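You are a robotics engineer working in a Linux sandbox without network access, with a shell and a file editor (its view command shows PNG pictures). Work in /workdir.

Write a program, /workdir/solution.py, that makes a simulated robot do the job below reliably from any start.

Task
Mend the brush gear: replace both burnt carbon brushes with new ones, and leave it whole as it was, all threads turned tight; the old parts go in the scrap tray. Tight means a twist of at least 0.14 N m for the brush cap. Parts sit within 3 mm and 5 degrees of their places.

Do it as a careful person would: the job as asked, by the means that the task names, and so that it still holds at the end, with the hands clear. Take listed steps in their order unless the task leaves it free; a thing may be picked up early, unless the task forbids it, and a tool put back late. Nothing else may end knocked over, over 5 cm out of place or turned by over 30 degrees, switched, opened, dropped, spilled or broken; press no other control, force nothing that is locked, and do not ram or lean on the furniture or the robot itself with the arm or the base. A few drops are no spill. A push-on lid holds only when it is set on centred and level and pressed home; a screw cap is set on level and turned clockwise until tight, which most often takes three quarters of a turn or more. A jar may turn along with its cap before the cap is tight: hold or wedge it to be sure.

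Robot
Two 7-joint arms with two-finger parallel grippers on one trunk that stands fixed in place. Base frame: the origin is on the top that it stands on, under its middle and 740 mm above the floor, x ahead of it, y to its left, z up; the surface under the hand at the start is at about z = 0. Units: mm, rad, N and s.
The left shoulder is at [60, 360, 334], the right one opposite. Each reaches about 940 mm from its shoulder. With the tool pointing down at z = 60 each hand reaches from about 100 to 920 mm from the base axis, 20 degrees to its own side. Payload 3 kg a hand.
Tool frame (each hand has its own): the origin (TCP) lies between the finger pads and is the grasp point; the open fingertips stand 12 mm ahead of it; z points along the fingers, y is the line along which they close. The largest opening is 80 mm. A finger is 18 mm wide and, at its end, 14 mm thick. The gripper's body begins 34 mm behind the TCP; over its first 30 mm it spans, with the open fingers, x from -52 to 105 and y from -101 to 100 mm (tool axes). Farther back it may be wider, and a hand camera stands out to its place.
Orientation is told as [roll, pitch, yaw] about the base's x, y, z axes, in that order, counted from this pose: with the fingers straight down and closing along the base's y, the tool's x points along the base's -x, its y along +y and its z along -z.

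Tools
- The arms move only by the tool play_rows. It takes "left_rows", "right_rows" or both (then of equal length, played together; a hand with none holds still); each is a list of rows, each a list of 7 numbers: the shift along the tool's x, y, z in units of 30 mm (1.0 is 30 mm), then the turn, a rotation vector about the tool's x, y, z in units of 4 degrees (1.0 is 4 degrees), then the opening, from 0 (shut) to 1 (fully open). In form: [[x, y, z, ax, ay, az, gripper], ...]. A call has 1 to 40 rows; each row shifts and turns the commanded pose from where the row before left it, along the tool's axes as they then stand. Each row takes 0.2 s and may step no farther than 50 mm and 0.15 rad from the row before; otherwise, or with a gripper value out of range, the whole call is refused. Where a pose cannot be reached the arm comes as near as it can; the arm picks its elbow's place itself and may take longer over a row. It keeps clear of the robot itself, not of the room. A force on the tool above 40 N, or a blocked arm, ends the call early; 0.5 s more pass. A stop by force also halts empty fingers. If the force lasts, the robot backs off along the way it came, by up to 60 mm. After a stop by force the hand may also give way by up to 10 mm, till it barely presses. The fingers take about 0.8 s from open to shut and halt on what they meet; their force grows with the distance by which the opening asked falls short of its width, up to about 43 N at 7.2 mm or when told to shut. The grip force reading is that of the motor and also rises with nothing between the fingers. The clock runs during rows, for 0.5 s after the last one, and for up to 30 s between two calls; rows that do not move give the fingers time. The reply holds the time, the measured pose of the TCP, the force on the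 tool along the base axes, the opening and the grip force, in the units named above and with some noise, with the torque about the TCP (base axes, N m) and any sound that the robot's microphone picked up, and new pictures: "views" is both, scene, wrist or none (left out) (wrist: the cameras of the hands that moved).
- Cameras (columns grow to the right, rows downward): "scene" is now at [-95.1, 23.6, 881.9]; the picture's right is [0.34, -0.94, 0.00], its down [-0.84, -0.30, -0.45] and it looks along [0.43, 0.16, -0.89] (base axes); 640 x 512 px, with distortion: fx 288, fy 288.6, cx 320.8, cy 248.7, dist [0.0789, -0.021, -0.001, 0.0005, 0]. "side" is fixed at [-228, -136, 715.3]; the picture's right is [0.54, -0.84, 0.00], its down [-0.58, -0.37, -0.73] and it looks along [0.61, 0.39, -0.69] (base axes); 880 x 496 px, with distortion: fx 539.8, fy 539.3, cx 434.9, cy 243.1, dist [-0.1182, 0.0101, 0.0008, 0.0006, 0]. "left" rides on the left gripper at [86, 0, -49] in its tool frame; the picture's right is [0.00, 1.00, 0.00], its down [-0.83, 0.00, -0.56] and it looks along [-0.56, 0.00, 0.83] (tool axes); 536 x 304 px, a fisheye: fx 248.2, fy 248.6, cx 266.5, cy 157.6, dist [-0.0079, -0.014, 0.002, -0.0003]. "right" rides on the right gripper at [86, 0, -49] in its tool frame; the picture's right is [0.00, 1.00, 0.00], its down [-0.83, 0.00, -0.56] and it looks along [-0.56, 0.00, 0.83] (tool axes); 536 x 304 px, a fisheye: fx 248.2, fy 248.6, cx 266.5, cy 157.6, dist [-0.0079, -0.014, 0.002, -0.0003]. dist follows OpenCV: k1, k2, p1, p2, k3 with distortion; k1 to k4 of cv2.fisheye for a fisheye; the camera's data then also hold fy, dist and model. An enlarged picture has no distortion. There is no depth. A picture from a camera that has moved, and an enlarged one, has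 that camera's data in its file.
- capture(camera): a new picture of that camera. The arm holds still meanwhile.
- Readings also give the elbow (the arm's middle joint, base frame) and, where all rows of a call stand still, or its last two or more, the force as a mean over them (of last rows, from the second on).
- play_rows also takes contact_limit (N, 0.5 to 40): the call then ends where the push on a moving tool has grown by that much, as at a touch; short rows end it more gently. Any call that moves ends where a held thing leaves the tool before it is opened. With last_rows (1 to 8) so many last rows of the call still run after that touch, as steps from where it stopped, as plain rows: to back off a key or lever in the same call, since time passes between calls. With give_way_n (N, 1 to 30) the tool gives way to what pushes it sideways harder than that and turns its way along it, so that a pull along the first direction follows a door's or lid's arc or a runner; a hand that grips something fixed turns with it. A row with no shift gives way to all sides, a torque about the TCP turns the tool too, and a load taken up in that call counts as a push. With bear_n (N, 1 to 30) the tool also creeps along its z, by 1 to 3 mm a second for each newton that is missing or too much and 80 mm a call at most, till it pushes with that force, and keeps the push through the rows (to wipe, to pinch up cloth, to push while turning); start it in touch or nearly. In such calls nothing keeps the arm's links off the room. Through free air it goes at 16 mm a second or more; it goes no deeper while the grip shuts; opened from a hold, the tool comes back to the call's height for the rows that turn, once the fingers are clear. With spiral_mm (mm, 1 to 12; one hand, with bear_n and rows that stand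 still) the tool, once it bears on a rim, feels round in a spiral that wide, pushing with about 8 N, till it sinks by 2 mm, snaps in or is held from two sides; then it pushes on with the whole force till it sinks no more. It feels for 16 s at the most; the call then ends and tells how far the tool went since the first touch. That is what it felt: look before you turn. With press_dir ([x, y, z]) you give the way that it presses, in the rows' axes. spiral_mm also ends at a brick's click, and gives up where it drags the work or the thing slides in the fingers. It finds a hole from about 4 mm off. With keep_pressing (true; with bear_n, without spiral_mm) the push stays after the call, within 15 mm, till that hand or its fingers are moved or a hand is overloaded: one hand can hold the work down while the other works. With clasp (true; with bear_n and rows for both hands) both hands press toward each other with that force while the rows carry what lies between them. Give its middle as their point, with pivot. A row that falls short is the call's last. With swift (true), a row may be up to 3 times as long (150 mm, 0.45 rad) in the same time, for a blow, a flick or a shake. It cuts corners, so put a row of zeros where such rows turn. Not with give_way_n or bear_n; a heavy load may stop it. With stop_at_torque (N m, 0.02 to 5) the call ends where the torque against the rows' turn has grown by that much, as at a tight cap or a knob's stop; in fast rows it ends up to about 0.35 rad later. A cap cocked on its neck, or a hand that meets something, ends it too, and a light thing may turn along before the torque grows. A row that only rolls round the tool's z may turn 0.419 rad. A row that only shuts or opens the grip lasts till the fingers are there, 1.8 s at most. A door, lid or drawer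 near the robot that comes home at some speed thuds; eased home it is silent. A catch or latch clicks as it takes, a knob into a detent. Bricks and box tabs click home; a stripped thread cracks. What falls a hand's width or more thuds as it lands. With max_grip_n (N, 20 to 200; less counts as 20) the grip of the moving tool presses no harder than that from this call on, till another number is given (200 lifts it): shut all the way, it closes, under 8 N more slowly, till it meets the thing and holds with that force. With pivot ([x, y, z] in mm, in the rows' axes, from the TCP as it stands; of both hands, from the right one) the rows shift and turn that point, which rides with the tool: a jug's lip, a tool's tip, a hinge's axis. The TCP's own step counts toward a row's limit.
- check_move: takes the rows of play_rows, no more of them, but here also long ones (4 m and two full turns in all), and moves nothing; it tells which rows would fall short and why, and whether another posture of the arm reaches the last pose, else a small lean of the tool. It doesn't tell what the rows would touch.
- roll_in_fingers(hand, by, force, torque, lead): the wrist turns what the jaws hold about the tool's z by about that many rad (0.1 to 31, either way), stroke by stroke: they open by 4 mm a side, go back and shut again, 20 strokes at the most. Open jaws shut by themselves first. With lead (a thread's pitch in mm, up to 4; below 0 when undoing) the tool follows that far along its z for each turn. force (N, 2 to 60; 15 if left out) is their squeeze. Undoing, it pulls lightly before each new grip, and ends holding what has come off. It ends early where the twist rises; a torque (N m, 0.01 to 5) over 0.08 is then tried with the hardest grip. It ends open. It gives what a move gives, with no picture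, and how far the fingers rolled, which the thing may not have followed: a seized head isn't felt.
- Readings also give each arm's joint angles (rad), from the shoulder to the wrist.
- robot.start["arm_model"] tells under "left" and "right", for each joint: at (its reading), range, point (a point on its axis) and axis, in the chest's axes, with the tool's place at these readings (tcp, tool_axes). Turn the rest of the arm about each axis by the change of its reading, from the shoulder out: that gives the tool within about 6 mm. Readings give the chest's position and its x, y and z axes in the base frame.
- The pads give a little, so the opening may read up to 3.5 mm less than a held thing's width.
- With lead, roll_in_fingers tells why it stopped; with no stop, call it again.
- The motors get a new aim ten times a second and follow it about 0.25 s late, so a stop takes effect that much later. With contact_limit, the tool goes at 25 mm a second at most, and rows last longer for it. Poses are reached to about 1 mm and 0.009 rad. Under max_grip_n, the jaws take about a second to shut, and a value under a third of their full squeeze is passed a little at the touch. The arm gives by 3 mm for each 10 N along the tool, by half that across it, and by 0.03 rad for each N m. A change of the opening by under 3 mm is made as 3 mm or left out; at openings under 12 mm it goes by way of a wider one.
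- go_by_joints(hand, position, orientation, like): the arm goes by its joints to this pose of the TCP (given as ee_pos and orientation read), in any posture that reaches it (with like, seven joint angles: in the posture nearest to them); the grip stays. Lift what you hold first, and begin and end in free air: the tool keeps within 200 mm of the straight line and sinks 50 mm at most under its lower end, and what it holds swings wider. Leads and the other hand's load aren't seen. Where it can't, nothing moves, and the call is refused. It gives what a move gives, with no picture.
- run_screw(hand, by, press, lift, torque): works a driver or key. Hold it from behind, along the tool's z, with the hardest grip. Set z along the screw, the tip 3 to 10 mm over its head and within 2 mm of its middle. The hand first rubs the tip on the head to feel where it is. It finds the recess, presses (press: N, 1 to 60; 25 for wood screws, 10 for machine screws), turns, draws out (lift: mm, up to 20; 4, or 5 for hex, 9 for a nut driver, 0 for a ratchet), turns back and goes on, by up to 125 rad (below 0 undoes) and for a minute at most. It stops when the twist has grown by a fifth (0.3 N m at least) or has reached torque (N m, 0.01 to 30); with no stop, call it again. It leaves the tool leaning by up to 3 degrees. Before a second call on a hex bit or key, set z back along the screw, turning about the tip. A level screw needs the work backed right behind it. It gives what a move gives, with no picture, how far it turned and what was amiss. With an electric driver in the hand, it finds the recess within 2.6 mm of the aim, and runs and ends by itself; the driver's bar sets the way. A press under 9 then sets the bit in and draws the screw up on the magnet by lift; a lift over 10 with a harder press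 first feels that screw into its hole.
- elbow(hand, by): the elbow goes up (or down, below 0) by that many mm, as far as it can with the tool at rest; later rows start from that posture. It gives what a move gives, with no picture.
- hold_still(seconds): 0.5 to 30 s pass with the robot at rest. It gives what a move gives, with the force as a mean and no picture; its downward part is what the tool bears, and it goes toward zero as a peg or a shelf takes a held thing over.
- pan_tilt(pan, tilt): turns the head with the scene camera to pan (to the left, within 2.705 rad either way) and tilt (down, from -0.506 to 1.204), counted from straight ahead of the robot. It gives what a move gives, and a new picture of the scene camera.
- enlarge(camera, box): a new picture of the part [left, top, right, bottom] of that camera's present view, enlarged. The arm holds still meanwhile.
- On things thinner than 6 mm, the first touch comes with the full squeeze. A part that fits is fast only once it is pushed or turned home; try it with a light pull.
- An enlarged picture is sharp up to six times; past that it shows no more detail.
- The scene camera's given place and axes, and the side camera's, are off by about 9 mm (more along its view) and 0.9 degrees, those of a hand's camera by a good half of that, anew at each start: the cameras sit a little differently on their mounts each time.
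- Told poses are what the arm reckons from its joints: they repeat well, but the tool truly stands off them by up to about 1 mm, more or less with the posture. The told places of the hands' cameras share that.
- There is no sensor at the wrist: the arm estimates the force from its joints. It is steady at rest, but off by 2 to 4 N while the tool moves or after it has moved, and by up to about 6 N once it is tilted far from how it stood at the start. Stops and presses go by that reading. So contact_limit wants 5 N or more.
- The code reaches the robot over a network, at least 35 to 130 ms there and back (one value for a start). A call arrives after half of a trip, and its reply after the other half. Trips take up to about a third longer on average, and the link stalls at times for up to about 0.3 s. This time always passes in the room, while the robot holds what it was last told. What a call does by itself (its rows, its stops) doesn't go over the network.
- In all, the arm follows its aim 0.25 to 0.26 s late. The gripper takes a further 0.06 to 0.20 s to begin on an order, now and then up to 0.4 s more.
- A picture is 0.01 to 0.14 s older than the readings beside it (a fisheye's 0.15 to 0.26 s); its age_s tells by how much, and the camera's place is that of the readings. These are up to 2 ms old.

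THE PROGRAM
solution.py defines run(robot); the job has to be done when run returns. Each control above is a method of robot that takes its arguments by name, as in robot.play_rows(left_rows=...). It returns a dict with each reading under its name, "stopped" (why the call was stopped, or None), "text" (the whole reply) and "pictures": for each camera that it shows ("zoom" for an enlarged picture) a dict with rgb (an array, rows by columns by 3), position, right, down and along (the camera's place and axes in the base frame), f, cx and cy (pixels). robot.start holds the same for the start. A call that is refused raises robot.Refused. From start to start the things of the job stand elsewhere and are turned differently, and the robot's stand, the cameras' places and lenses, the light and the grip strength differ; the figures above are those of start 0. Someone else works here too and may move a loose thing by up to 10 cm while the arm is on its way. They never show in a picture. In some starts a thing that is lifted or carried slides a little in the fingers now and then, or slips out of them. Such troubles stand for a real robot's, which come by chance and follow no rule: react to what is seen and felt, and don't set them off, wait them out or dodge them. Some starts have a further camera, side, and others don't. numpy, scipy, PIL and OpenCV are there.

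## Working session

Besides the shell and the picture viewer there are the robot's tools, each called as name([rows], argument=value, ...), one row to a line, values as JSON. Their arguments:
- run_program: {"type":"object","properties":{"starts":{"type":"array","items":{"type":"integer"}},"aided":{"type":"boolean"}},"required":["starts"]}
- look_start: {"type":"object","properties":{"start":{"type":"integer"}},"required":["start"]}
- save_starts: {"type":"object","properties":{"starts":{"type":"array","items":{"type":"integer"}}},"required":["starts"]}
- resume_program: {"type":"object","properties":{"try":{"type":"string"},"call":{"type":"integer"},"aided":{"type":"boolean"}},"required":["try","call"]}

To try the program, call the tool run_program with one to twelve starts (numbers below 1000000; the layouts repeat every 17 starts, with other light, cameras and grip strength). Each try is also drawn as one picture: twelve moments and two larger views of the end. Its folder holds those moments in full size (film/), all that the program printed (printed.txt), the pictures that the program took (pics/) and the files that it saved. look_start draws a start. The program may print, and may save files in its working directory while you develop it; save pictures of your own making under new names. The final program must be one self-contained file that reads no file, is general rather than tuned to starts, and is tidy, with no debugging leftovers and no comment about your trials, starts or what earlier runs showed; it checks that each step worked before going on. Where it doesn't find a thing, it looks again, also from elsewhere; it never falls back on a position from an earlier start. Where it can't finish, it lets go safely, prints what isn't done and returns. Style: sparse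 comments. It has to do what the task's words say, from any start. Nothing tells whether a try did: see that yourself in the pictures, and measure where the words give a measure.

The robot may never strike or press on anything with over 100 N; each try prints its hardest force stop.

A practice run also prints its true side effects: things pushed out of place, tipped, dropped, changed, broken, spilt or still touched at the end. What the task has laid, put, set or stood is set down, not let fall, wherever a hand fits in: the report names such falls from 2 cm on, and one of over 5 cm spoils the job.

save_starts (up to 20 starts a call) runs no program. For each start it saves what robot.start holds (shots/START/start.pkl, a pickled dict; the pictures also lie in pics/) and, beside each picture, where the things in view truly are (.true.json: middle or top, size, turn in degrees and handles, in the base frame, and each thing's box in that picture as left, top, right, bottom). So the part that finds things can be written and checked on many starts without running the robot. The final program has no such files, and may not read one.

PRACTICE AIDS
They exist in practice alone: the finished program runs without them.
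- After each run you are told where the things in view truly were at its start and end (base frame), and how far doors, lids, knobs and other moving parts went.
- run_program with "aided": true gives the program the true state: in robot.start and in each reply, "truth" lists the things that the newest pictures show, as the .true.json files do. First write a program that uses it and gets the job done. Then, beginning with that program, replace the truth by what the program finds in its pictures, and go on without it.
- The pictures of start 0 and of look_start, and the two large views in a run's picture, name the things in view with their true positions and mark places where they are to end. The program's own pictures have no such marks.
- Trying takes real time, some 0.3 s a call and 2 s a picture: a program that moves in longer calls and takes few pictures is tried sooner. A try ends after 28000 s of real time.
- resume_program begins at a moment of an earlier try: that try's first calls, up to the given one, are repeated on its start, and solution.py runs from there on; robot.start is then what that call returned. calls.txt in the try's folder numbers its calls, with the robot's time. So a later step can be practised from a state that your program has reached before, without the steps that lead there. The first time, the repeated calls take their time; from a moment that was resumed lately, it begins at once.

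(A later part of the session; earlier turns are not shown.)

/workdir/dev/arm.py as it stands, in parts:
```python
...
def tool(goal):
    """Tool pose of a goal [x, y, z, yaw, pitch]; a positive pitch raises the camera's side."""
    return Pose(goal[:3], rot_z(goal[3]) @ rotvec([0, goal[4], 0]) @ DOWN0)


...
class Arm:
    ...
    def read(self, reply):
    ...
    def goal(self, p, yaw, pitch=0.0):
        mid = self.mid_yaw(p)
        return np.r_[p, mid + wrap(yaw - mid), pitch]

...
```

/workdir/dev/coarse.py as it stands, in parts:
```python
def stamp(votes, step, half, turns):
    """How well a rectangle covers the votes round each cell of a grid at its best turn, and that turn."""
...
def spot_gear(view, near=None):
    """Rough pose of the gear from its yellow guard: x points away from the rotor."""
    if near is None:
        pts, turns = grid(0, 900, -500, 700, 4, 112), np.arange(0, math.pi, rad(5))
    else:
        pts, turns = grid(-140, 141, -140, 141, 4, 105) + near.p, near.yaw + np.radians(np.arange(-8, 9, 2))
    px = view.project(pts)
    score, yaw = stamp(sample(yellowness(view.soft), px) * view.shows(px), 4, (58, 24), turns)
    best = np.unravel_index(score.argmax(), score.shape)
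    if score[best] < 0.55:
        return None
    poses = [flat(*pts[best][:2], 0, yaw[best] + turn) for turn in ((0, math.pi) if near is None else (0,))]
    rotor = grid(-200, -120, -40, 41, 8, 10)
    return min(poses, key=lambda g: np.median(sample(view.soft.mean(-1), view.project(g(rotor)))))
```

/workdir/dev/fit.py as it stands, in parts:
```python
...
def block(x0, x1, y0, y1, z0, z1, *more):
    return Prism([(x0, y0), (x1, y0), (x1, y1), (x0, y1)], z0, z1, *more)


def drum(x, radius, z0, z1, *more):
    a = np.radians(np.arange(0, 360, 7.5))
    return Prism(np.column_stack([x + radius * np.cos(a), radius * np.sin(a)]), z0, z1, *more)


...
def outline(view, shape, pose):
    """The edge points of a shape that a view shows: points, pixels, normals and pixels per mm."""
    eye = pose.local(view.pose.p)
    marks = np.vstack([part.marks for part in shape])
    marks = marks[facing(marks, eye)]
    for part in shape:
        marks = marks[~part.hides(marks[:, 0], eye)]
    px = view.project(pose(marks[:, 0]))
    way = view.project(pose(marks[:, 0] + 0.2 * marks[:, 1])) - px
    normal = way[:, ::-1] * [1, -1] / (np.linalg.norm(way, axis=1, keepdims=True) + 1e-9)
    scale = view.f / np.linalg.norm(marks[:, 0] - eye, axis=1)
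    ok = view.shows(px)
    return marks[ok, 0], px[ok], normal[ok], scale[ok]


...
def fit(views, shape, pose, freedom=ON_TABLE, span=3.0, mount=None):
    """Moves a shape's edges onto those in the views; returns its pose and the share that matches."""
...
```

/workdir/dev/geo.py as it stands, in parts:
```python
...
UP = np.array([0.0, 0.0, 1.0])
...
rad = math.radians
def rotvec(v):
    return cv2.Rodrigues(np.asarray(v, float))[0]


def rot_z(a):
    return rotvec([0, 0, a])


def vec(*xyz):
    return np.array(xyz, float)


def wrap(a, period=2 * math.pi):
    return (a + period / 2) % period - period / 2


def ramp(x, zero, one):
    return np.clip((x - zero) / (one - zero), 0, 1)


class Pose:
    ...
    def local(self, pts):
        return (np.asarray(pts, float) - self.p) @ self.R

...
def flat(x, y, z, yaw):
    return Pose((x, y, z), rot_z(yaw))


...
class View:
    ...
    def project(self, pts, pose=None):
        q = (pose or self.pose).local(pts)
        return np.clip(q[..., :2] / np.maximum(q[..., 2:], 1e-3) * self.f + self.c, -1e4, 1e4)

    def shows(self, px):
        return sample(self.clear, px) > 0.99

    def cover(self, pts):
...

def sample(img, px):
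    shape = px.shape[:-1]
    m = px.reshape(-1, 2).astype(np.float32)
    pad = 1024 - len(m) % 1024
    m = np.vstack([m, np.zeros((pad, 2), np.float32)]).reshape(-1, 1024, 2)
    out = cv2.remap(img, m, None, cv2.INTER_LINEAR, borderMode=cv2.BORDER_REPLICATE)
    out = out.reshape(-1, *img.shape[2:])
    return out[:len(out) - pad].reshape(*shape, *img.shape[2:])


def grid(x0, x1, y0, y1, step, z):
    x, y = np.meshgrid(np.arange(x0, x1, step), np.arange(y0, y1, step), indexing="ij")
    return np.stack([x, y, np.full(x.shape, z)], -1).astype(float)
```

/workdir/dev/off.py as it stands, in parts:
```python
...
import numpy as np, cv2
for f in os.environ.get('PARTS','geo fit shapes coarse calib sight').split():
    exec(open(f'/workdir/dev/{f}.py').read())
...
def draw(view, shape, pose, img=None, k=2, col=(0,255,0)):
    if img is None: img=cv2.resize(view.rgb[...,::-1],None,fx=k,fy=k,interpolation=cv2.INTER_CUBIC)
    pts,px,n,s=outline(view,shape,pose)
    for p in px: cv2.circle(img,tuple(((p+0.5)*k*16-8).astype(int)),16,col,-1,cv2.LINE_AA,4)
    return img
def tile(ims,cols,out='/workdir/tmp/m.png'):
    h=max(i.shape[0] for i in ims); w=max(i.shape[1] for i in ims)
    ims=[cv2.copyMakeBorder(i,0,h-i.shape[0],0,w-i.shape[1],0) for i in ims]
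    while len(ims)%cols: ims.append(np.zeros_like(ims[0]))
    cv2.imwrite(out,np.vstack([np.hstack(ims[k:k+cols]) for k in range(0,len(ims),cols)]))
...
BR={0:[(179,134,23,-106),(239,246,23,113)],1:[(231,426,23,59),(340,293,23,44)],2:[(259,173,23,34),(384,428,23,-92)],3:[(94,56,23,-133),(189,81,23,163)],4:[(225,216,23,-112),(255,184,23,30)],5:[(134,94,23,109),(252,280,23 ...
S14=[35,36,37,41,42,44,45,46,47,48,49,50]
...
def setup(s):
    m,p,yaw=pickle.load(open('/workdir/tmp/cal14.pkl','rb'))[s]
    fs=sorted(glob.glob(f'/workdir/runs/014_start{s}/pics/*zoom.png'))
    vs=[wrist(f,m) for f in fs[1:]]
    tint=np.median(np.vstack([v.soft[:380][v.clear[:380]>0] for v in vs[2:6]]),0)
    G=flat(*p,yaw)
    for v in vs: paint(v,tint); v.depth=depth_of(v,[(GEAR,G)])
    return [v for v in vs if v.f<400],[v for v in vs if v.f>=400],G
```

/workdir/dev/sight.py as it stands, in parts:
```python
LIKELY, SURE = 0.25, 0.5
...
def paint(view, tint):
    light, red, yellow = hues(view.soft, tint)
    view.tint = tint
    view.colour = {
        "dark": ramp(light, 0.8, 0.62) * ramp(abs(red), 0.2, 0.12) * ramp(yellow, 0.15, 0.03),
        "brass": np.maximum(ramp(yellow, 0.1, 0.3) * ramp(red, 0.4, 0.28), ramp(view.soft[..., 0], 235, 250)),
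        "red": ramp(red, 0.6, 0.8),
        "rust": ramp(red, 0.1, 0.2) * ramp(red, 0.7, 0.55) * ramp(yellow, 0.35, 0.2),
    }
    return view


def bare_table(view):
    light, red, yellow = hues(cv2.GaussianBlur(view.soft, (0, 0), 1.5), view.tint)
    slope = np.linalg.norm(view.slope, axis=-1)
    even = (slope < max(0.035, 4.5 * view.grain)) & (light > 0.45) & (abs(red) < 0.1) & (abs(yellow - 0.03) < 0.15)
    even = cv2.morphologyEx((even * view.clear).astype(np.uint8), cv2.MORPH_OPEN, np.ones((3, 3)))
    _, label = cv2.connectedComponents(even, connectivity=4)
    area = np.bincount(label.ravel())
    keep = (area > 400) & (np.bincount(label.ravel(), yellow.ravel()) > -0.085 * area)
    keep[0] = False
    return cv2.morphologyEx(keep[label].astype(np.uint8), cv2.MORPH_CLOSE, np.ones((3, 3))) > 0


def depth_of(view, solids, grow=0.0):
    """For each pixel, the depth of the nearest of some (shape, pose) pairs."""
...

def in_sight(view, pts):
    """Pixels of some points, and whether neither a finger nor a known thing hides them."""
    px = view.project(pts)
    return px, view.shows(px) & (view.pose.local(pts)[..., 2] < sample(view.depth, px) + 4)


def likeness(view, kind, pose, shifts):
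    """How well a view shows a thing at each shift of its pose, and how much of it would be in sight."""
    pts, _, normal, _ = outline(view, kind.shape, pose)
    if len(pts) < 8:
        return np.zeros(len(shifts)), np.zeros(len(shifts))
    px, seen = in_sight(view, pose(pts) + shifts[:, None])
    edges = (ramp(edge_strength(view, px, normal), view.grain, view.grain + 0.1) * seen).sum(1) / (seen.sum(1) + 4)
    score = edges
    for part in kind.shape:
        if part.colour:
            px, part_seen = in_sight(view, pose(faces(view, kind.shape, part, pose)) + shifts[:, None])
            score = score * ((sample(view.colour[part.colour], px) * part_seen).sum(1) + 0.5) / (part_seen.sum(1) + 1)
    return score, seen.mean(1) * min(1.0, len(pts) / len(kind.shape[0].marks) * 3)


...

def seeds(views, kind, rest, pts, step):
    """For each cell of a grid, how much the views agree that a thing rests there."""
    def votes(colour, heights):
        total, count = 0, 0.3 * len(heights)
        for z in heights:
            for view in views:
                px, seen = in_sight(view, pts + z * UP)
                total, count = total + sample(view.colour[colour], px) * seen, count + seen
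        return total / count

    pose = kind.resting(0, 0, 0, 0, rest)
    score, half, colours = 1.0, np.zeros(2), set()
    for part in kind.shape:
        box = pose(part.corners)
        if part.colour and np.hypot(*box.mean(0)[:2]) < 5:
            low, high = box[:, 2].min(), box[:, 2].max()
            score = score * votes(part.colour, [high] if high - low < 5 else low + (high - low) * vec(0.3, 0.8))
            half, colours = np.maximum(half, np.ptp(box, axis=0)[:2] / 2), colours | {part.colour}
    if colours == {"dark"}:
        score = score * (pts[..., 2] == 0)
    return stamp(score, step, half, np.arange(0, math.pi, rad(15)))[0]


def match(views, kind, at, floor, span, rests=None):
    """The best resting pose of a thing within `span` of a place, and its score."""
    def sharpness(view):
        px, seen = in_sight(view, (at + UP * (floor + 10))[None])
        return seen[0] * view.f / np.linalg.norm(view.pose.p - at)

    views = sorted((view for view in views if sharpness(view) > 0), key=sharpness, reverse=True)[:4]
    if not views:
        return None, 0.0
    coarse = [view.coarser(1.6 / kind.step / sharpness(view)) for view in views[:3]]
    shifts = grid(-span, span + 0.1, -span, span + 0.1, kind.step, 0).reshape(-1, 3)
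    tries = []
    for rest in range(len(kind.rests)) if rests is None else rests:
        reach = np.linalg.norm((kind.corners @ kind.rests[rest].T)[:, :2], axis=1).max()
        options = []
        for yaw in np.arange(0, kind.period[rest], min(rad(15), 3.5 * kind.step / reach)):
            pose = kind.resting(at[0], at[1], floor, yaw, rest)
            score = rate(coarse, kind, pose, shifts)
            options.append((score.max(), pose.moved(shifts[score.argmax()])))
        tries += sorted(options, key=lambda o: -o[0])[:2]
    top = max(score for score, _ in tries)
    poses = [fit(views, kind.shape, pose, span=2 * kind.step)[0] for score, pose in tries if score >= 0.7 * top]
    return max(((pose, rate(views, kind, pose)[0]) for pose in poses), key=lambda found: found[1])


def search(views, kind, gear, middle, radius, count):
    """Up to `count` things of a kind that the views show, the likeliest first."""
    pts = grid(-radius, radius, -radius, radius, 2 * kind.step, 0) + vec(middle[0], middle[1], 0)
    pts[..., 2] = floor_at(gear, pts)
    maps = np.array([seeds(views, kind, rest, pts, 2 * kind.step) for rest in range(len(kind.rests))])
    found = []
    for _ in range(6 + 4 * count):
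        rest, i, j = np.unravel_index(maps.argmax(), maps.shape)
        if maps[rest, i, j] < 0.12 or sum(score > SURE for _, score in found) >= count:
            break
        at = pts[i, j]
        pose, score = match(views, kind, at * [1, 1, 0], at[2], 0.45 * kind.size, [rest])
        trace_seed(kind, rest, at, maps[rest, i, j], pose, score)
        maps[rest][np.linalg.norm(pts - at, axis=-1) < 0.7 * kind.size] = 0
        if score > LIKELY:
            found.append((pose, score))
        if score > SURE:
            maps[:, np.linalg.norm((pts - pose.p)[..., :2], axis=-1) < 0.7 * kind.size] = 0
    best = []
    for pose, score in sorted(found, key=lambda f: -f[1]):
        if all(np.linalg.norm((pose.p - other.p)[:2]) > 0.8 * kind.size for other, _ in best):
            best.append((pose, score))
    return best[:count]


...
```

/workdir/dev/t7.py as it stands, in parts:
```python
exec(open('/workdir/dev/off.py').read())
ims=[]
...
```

```bash
cd /workdir; cat > dev/shapes.py <<'E'


class Kind:
    """A sort of loose thing: its parts, how it can rest, and where and across which widths it is held."""

    def __init__(self, name, shape, rests, period, step, hold=0.0, widths=()):
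        self.name, self.shape, self.rests, self.period, self.step = name, shape, rests, period, step
        self.hold, self.widths = hold, widths
        self.corners = np.vstack([part.corners for part in shape])
        self.size = np.linalg.norm(np.ptp(self.corners, axis=0)) / 2
        self.round = period[0] == 0

    def resting(self, x, y, floor, yaw, rest=0):
        R = rot_z(yaw) @ self.rests[rest]
        return Pose((x, y, floor - (self.corners @ R[2]).min()), R)


ALL, HALF, FULL = "top side foot crease", math.pi, 2 * math.pi
ON_END, ON_FACE, ON_EDGE, ON_HEAD = np.eye(3), rotvec([0, HALF / 2, 0]), rotvec([HALF / 2, 0, 0]), rotvec([HALF, 0, 0])

# The gear's frame lies on the table under the middle of the guard; x points away from the rotor.
PLATE = (-213.6, 115.3, -59.2, 55.3)
PLATE_TOP, DECK_TOP, NECK_TOP, TRAY_FLOOR = 8.0, 74.0, 88.0, 4.0
HOLDERS, BRUSH_SEAT, CAP_SEAT, CAP_LEAD = (35.0, -35.0), 81.0, 94.0, 2.0
FRAME = [block(*PLATE, 0, PLATE_TOP), block(-63.5, 63.5, -54.6, 27.8, 65, DECK_TOP),
         block(-210, -63, -28, 28, 8, 70, ""), block(63, 100, -20, 20, 8, 64, ""), block(-56, 56, -50, 20, 8, 65, "")]
HOLDER = [drum(0, 19, DECK_TOP, 80, ALL), drum(0, 14.5, 80, NECK_TOP, ALL)]

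GUARD = Kind("guard", [block(-58.5, 58.5, -23.5, 23.5, DECK_TOP, 112.8, ALL, "brass"), block(-20, 20, -7, 7, 112, 134, "")],
             [ON_END], (HALF,), 3, 129, (None, 13.4))
CAP = Kind("brush cap", [drum(0, 18.8, -14, 11.5, "top side foot", "dark"), drum(0, 17, 11.5, 14)],
           [ON_END], (0,), 2, 6, (37, 37))
NEW = Kind("new brush", [block(-6, 6, -10, 10, -23, 20, "top side foot", "dark"), block(-6, 6, -10, 10, 20, 23, ALL, "brass")],
           [ON_END, ON_FACE, ON_EDGE], (HALF, FULL, FULL), 1.5, 21, (11.8, 19.8))
BURNT = Kind("burnt brush", [block(-6, 6, -10, 10, -23, 20, "top side foot", "rust"), block(-6, 6, -10, 10, 20, 23)],
             [ON_END, ON_FACE, ON_EDGE], (HALF, HALF, HALF), 1.5, 21, (11.8, 19.8))
TRAY = Kind("scrap tray", [block(-69, 69, -49, 49, 0, 30, "top side foot", "red", 6)], [ON_END], (HALF,), 4)
GEAR = FRAME + GUARD.shape
E
cat > dev/room.py <<'E'


CELL, TALL, LOW = 3.0, 400.0, 70.0
LEVELS = (300, 260, 220, 190, 160, 130, 110, 90, 75, 60, 50, 40, 32, 25, 18, 12, 6, 0)
PALM = np.array([(x, y, z) for x, z in ((-53, -46), (-32, -34), (-10, -34), (10, -34), (32, -34)) for y in range(-100, 101, 20)]
                + [(x, y, z) for x, z in ((60, -38), (86, -44), (100, -52)) for y in (-30, -10, 10, 30)]
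                + [(r * math.cos(a), r * math.sin(a), z) for r, z in ((65, -110), (65, -180), (90, -260))
                   for a in np.radians(np.arange(0, 360, 20))], float)
TIP = np.array([(x, y, z) for x in range(-9, 10, 3)
                for y, z in ((0, 12), (4, 12), (7, 12), (10, 12), (14, 12), (15, 2), (18, -9), (30, -20), (45, -32))], float)


class Thing:
    def __init__(self, kind, pose):
        self.kind, self.pose = kind, pose


class Room:
    """The gear, the loose things of the job, and a bound on the height of everything else."""

    def __init__(self, gear, tint):
        self.gear, self.tint, self.things = gear, tint, []
        self.holders = [gear * flat(u, 0, 0, 0) for u in HOLDERS]
        self.cells = grid(-200, 950, -500, 800, CELL, 0)
        # What is not seen counts as tall behind the gear, where the leaflets stand.
        self.bound = np.where(gear.local(self.cells)[..., 1] < 0, TALL, LOW).astype(np.float32)
        self.bound[self.floor(self.cells, 4) > 0] = 0

    def add(self, kind, pose):
        self.things.append(Thing(kind, pose))
        return self.things[-1]

    def floor(self, pts, grow=0.0):
        u, v, _ = np.moveaxis(self.gear.local(pts), -1, 0)
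        return PLATE_TOP * ((u > PLATE[0] - grow) & (u < PLATE[1] + grow) & (v > PLATE[2] - grow) & (v < PLATE[3] + grow))

    def solids(self, but=None):
        loose = [(t.kind.shape, t.pose) for t in self.things if t.pose is not None and t is not but]
        return [(FRAME, self.gear)] + [(HOLDER, pose) for pose in self.holders] + loose

    def prepare(self, views, but=None):
        """Marks in each view its colours and what the known things hide."""
        for view in views:
            paint(view, self.tint)
            view.depth, view.levels = depth_of(view, self.solids(but)), {1: view}
        return views

    def carve(self, view):
        """Lowers the bound wherever the view sees through to the bare table or to a known thing."""
        free = depth_of(view, self.solids(), 2.5)
        free[free > 9e3] = 0
        small = [(t.kind.shape, t.pose) for t in self.things if t.pose is not None and t.kind.size < 35 and t.pose.p[2] < 40]
        free[bare_table(view, self.tint) | (depth_of(view, small, 5) < 9e3)] = 1e4
        free = cv2.erode(free * view.clear, np.ones((2, 2)))
        cells = np.nonzero(self.bound > 0)
        pts, low = self.cells[cells], self.bound[cells]
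        for z in LEVELS:
            left = np.flatnonzero(low > z)
            at = pts[left] + z * UP
            far = view.pose.local(at)[:, 2]
            low[left[(far > 20) & (far < 900) & (far < sample(free, view.project(at), cv2.INTER_NEAREST))]] = z
        self.bound[cells] = low

    def index(self, pts):
        at = np.round((pts[..., :2] - self.cells[0, 0, :2]) / CELL).astype(np.int32)
        return np.clip(at, 0, np.array(self.bound.shape) - 1)

    def heights(self, but=None):
        top = self.bound.copy()
        for shape, pose in self.solids(but):
            for part in shape:
                box, layer = pose(part.corners), np.zeros_like(top)
                cv2.fillConvexPoly(layer, cv2.convexHull(self.index(box)[:, ::-1].astype(np.int32)), float(box[:, 2].max()))
                top = np.maximum(top, layer)
        return top

    def gauge(self, opening, load=None, but=None, margin=0):
        """A function that tells how far the hand and its load are above everything at a goal."""
        top = self.heights(but)
        tips = np.vstack([(TIP + [0, opening / 2, 0]) * [1, side, 1] for side in (-1, 1)])
        sets = [(tips, margin), (PALM, margin + 12)] + ([] if load is None else [(load, margin + 3)])
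        sets = [(pts, cv2.dilate(top, disc(grow))) for pts, grow in sets]

        def gap(goal):
            pose = tool(goal)
            return min((at[:, 2] - over[tuple(self.index(at).T)]).min() for pts, over in sets for at in [pose(pts)])

        return gap

    def open_places(self, radius, near):
        """Places on the bare table with that much room round them, the roomy and near ones first."""
        room = cv2.distanceTransform((self.heights() < 1).astype(np.uint8), cv2.DIST_L2, 5)[::5, ::5] * CELL
        pts = self.cells[::5, ::5]
        cost = np.linalg.norm((pts - near)[..., :2], axis=-1) - 2.5 * np.minimum(room, radius + 35)
        return pts[room > radius][cost[room > radius].argsort()]


def disc(radius):
    return cv2.getStructuringElement(cv2.MORPH_ELLIPSE, (2 * round(radius / CELL) + 1,) * 2)
E
python - <<'E'
s=open('/workdir/dev/geo.py').read()
s=s.replace("def sample(img, px):","def sample(img, px, how=cv2.INTER_LINEAR):").replace("cv2.remap(img, m, None, cv2.INTER_LINEAR, ","cv2.remap(img, m, None, how, ")
s=s.replace('''    def shows(self, px):
        return sample(self.clear, px) > 0.99
''','''    def shows(self, pts):
        """Pixels of some points, and whether neither a finger nor a known thing hides them."""
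        px = self.project(pts)
        return px, (sample(self.clear, px) > 0.99) & (self.pose.local(pts)[..., 2] < sample(self.depth, px) + 4)
''')
open('/workdir/dev/geo.py','w').write(s)
s=open('/workdir/dev/fit.py').read()
s=s.replace('''    px = view.project(pose(marks[:, 0]))
    way''','''    px, ok = view.shows(pose(marks[:, 0]))
    way''').replace("    ok = view.shows(px)\n","")
open('/workdir/dev/fit.py','w').write(s)
s=open('/workdir/dev/coarse.py').read()
s=s.replace("    px = view.project(pts)\n","    px, seen = view.shows(pts)\n").replace("* view.shows(px),","* seen,")
open('/workdir/dev/coarse.py','w').write(s)
s=open('/workdir/dev/sight.py').read()
a=s.index('def in_sight'); b=s.index('def likeness')
s=s[:a]+s[b:]
s=s.replace("in_sight(view, ","view.shows(")
s=s.replace("    view.tint = tint\n","").replace("def bare_table(view):","def bare_table(view, tint):").replace("1.5), view.tint)","1.5), tint)")
s=s.replace('"red": ramp(red, 0.6, 0.8),','"red": ramp(red, 0.33, 0.45) * ramp(yellow, 0.1, 0.0),').replace('    return view\n\n\ndef bare','\n\ndef bare')
s=s.replace("        for yaw in np.arange(0, kind.period[rest], min(","        for yaw in np.arange(0, max(kind.period[rest], 0.01), min(")
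a=s.index('def search(')
s=s[:a]+'''def search(views, kind, room, middle, radius, count):
    """Up to `count` things of a kind that the views show, each with its score, the likeliest first."""
    pts = grid(-radius, radius, -radius, radius, 2 * kind.step, 0) + vec(middle[0], middle[1], 0)
    pts[..., 2] = room.floor(pts)
    off_plate = room.floor(pts, 12) == 0
    found = []
    for rest in range(len(kind.rests)):
        if sum(score > SURE for _, score in found) >= count:
            break
        hint = seeds(views, kind, rest, pts, off_plate)
        for _ in range(3 + 2 * count):
            for pose, score in found:
                hint[np.linalg.norm((pts - pose.p)[..., :2], axis=-1) < kind.size * (score > SURE)] = 0
            cell = np.unravel_index(hint.argmax(), hint.shape)
            if hint[cell] < 0.15 or sum(score > SURE for _, score in found) >= count:
                break
            at = pts[cell]
            pose, score = match(views, kind, at * [1, 1, 0], at[2], 0.45 * kind.size, [rest])
            trace_seed(kind, rest, at, hint[cell], pose, score)
            hint[np.linalg.norm(pts - at, axis=-1) < 0.7 * kind.size] = 0
            if score > LIKELY:
                found.append((pose, score))
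    best = []
    for pose, score in sorted(found, key=lambda f: -f[1]):
        if all(np.linalg.norm((pose.p - other.p)[:2]) > 0.8 * kind.size for other, _ in best):
            best.append((pose, score))
    return best[:count]
'''
s=s.replace("def seeds(views, kind, rest, pts, step):","def seeds(views, kind, rest, pts, off_plate):").replace("score * (pts[..., 2] == 0)","score * off_plate").replace("stamp(score, step, half","stamp(score, 2 * kind.step, half")
open('/workdir/dev/sight.py','w').write(s)
s=open('/workdir/dev/off.py').read()
s=s.replace("'geo fit shapes coarse calib sight'","'geo fit shapes coarse calib sight room arm'")
s=s.replace("cv2.resize(view.rgb[...,::-1]","cv2.resize(np.ascontiguousarray(view.pic['rgb'][...,::-1])")
a=s.index("    for v in vs: paint")
s=s[:a]+'''    room=Room(G,tint); room.add(GUARD,G); room.prepare(vs)
    return [v for v in vs if v.f<400],[v for v in vs if v.f>=400],room
LOG=[]
def trace_seed(kind,rest,at,m,pose,score): LOG.append(f'{rest}@{at[0]:.0f},{at[1]:.0f}:{m:.2f}>{score:.2f}')
def hmap(room,k=2,but=None):
    h=room.heights(but)[50:320,100:380]
    img=cv2.applyColorMap((np.sqrt(np.clip(h/300,0,1))*255).astype(np.uint8),cv2.COLORMAP_TURBO); img[h==0]=255
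    return cv2.resize(img[::-1,::-1],None,fx=k,fy=k,interpolation=cv2.INTER_NEAREST)
'''
open('/workdir/dev/off.py','w').write(s)
E
cat > dev/t6.py <<'E'
exec(open('/workdir/dev/off.py').read())
def err(s,pose):
    b=min(BR[s%17],key=lambda b:np.hypot(*(pose.p[:2]-b[:2])))
    up=pose.R[2,2]>0.9
    return (pose.p-b[:3]).round(1).tolist(), round(math.degrees(wrap(pose.yaw-rad(b[3]),math.pi)),1) if up else ('lying',pose.R[:,2].round(2).tolist())
ims=[]
for s in [int(a) for a in sys.argv[1:]] or S14:
    vs,cl,room=setup(s); G=room.gear; t=time.time(); LOG.clear()
    tr=search(vs,TRAY,room,G([120,60,0]),400,1)
    print(s,'tray',[(p.p.round(1).tolist(),round(math.degrees(p.yaw)),round(float(sc),2)) for p,sc in tr],round(time.time()-t,1),' '.join(LOG)); LOG.clear()
    for p,_ in tr: room.add(TRAY,p)
    t=time.time(); room.prepare(vs)
    br=search(vs,NEW,room,G([80,80,0]),380,2)
    print('   ',[(err(s,p),round(float(sc),2)) for p,sc in br],round(time.time()-t,1),' '.join(LOG))
    for p,_ in br: room.add(NEW,p)
    t=time.time()
    for v in vs[:8]: room.carve(v)
    print('    carve',round(time.time()-t,1)); ims.append(hmap(room,2))
tile(ims,3)
E
time python dev/t6.py 35 37 46 48 49 45
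```

```text
35 tray [([486.3, 223.5, 0.0], 150, 0.49)] 1.6 0@487,226:0.89>0.49 0@543,202:0.44>0.22 0@431,250:0.37>0.23 0@535,266:0.32>0.37 0@495,162:0.29>0.19
    [(([-1.6, -0.6, 0.0], 0.5), 0.73), (([-0.2, -0.7, 0.0], -2.8), 0.57)] 1.1 0@230,423:0.68>0.73 0@341,291:0.57>0.57
    carve 1.5
37 tray [([369.9, 124.6, 0.0], 135, 0.62)] 0.3 0@374,128:0.93>0.62
    [(([1.0, 0.0, 0.0], -0.1), 0.79), (([1.1, -0.7, 0.0], -0.3), 0.55)] 1.1 0@95,56:0.52>0.79 0@191,80:0.41>0.55
    carve 1.4
46 tray [([486.3, 216.7, 0.0], 35, 0.72)] 0.3 0@485,216:0.89>0.72
    [(([1.0, 2.3, 0.0], 1.0), 0.66), (([94.4, -313.7, 0.0], ('lying', [-0.12, 0.99, 0.0])), 0.31)] 5.1 0@297,248:0.51>0.66 1@408,158:0.68>0.19 1@669,557:0.44>0.03 1@426,161:0.43>0.16 1@504,-169:0.41>0.31 1@45,-16:0.39>0.03 1@597,518:0.38>0.14 1@54,2:0.38>0.03 2@414,152:0.54>0.08 2@402,167:0.44>0.10 2@396,146:0.42>0.11 2@597,512:0.41>0.07 2@576,512:0.37>0.19 2@537,182:0.37>0.11 2@657,434:0.37>0.03
    carve 1.4
48 tray [([494.7, 241.4, 0.0], 52, 0.73)] 0.4 0@499,239:0.91>0.73
    [(([-0.6, 0.8, 0.0], -2.5), 0.77), (([-1.7, 1.5, 0.0], ('lying', [0.14, 0.99, 0.0])), 0.48)] 6.3 0@163,130:0.48>0.77 0@295,106:0.37>0.22 0@247,58:0.35>0.14 0@481,-20:0.18>0.16 0@502,-5:0.17>0.12 1@400,199:0.72>0.48 1@667,556:0.43>0.04 1@403,217:0.40>0.15 1@595,517:0.39>0.11 1@397,181:0.36>0.03 1@19,553:0.34>0.07 1@595,370:0.33>0.06 2@394,196:0.55>0.17 2@592,508:0.43>0.14 2@409,208:0.40>0.15 2@655,433:0.36>0.03 2@592,364:0.34>0.08 2@571,511:0.32>0.14 2@586,526:0.31>0.12
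    carve 1.4
49 tray [([490.1, 195.9, 0.0], 33, 0.7)] 0.3 0@491,201:0.92>0.70
    [(([-0.2, 2.2, 0.0], -0.2), 0.77), (([-0.8, 1.8, 0.0], 1.8), 0.73)] 1.1 0@242,257:0.55>0.73 0@380,-22:0.49>0.77
    carve 1.4
45 tray [([492.4, 188.5, 0.0], 64, 0.58)] 0.4 0@491,190:0.90>0.58
    [(([-0.6, -0.9, 0.0], 2.1), 0.71), (([-1.0, -0.8, 0.0], -2.5), 0.6)] 1.1 0@458,363:0.60>0.60 0@233,165:0.45>0.71
    carve 1.4
real	0m35.921s
user	0m38.181s
sys	0m1.156s
```

View /workdir/tmp/m.png

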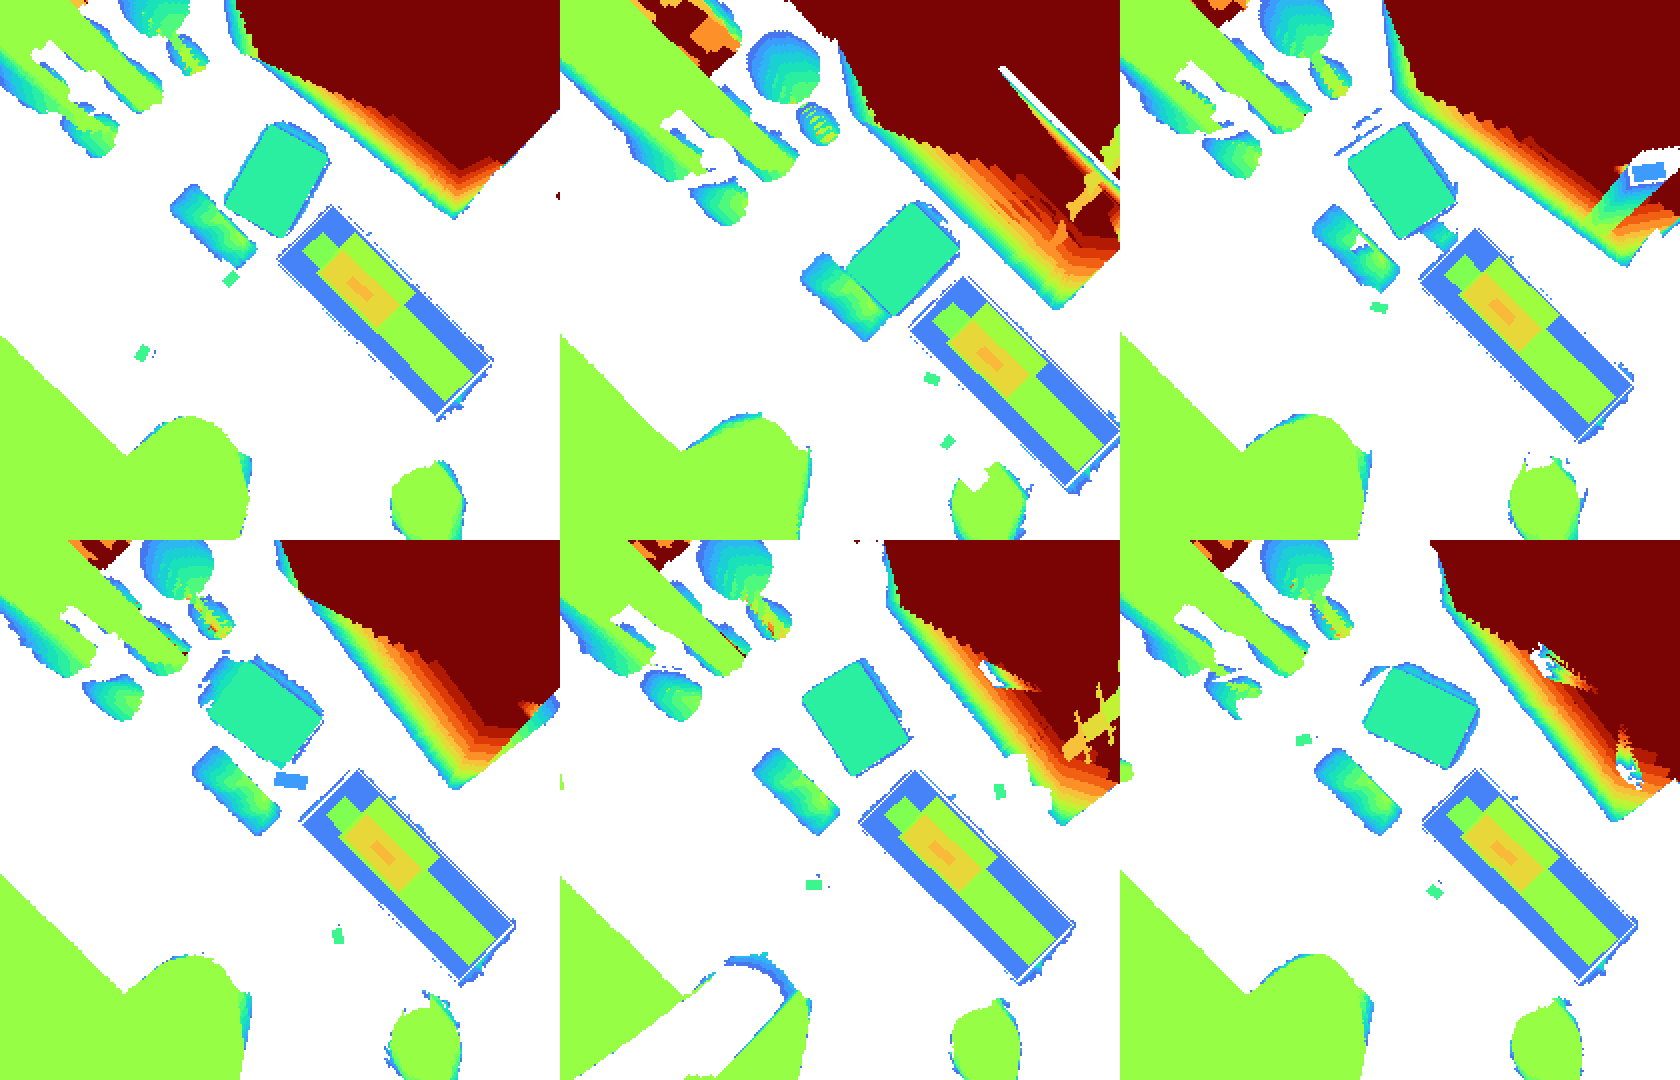

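```bash
cd /workdir; cat > dev/t8.py <<'E'
exec(open('/workdir/dev/off.py').read())
def err(s,pose):
    b=min(BR[s%17],key=lambda b:np.hypot(*(pose.p[:2]-b[:2])))
    up=pose.R[2,2]>0.9
    return (pose.p-b[:3]).round(1).tolist(), round(math.degrees(wrap(pose.yaw-rad(b[3]),math.pi)),1) if up else ('lying',pose.R[:,2].round(2).tolist())
ims=[]
for s in [int(a) for a in sys.argv[1:]] or S14:
    vs,cl,room=setup(s); G=room.gear
    tr=search(vs,TRAY,room,G([120,60,0]),400,1); room.add(TRAY,tr[0][0]); room.prepare(cl)
    for b in BR[s%17]:
        p=vec(*b[:3])
        for v in cl:
            if np.linalg.norm(v.project(p)-268)<120:
                t=time.time(); q,sc=match([v],NEW,p*[1,1,0]+[2,-2,0],room.floor(p),6)
                print(s,'close',err(s,q),round(sc,2),round(time.time()-t,1))
                im=draw(v,NEW.shape,q,k=1); c=v.project(q.p).astype(int); c=np.clip(c,130,406)
                ims.append(cv2.resize(im[c[1]-130:c[1]+130,c[0]-130:c[0]+130],None,fx=1.5,fy=1.5))
tile(ims[:16],4)
E
python dev/t8.py 46 48 47 45
```

```text
46 close ([1.3, 2.1, -0.0], -1.7) 0.7 0.1
46 close ([1.0, 1.8, 0.0], -2.4) 0.68 0.1
46 close ([0.8, 1.9, 0.0], ('lying', [0.66, 0.76, 0.0])) 0.1 0.1
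46 close ([0.3, 1.8, 0.0], ('lying', [0.65, 0.76, 0.0])) 0.33 0.1
48 close ([-1.2, 0.9, 0.0], -2.4) 0.7 0.1
48 close ([-0.8, 0.4, 0.0], -1.0) 0.75 0.1
48 close ([-2.0, 1.6, 0.0], ('lying', [0.14, 0.99, 0.0])) 0.71 0.1
48 close ([-1.5, 0.8, 0.0], ('lying', [0.13, 0.99, 0.0])) 0.4 0.1
47 close ([1.4, -1.4, 0.0], -0.4) 0.74 0.1
47 close ([2.2, -1.3, 0.0], -2.3) 0.73 0.1
45 close ([-0.8, -1.4, 0.0], 1.4) 0.65 0.1
45 close ([-0.5, -1.0, 0.0], 2.6) 0.66 0.1
45 close ([-1.0, -1.5, 0.0], -3.4) 0.69 0.1
```

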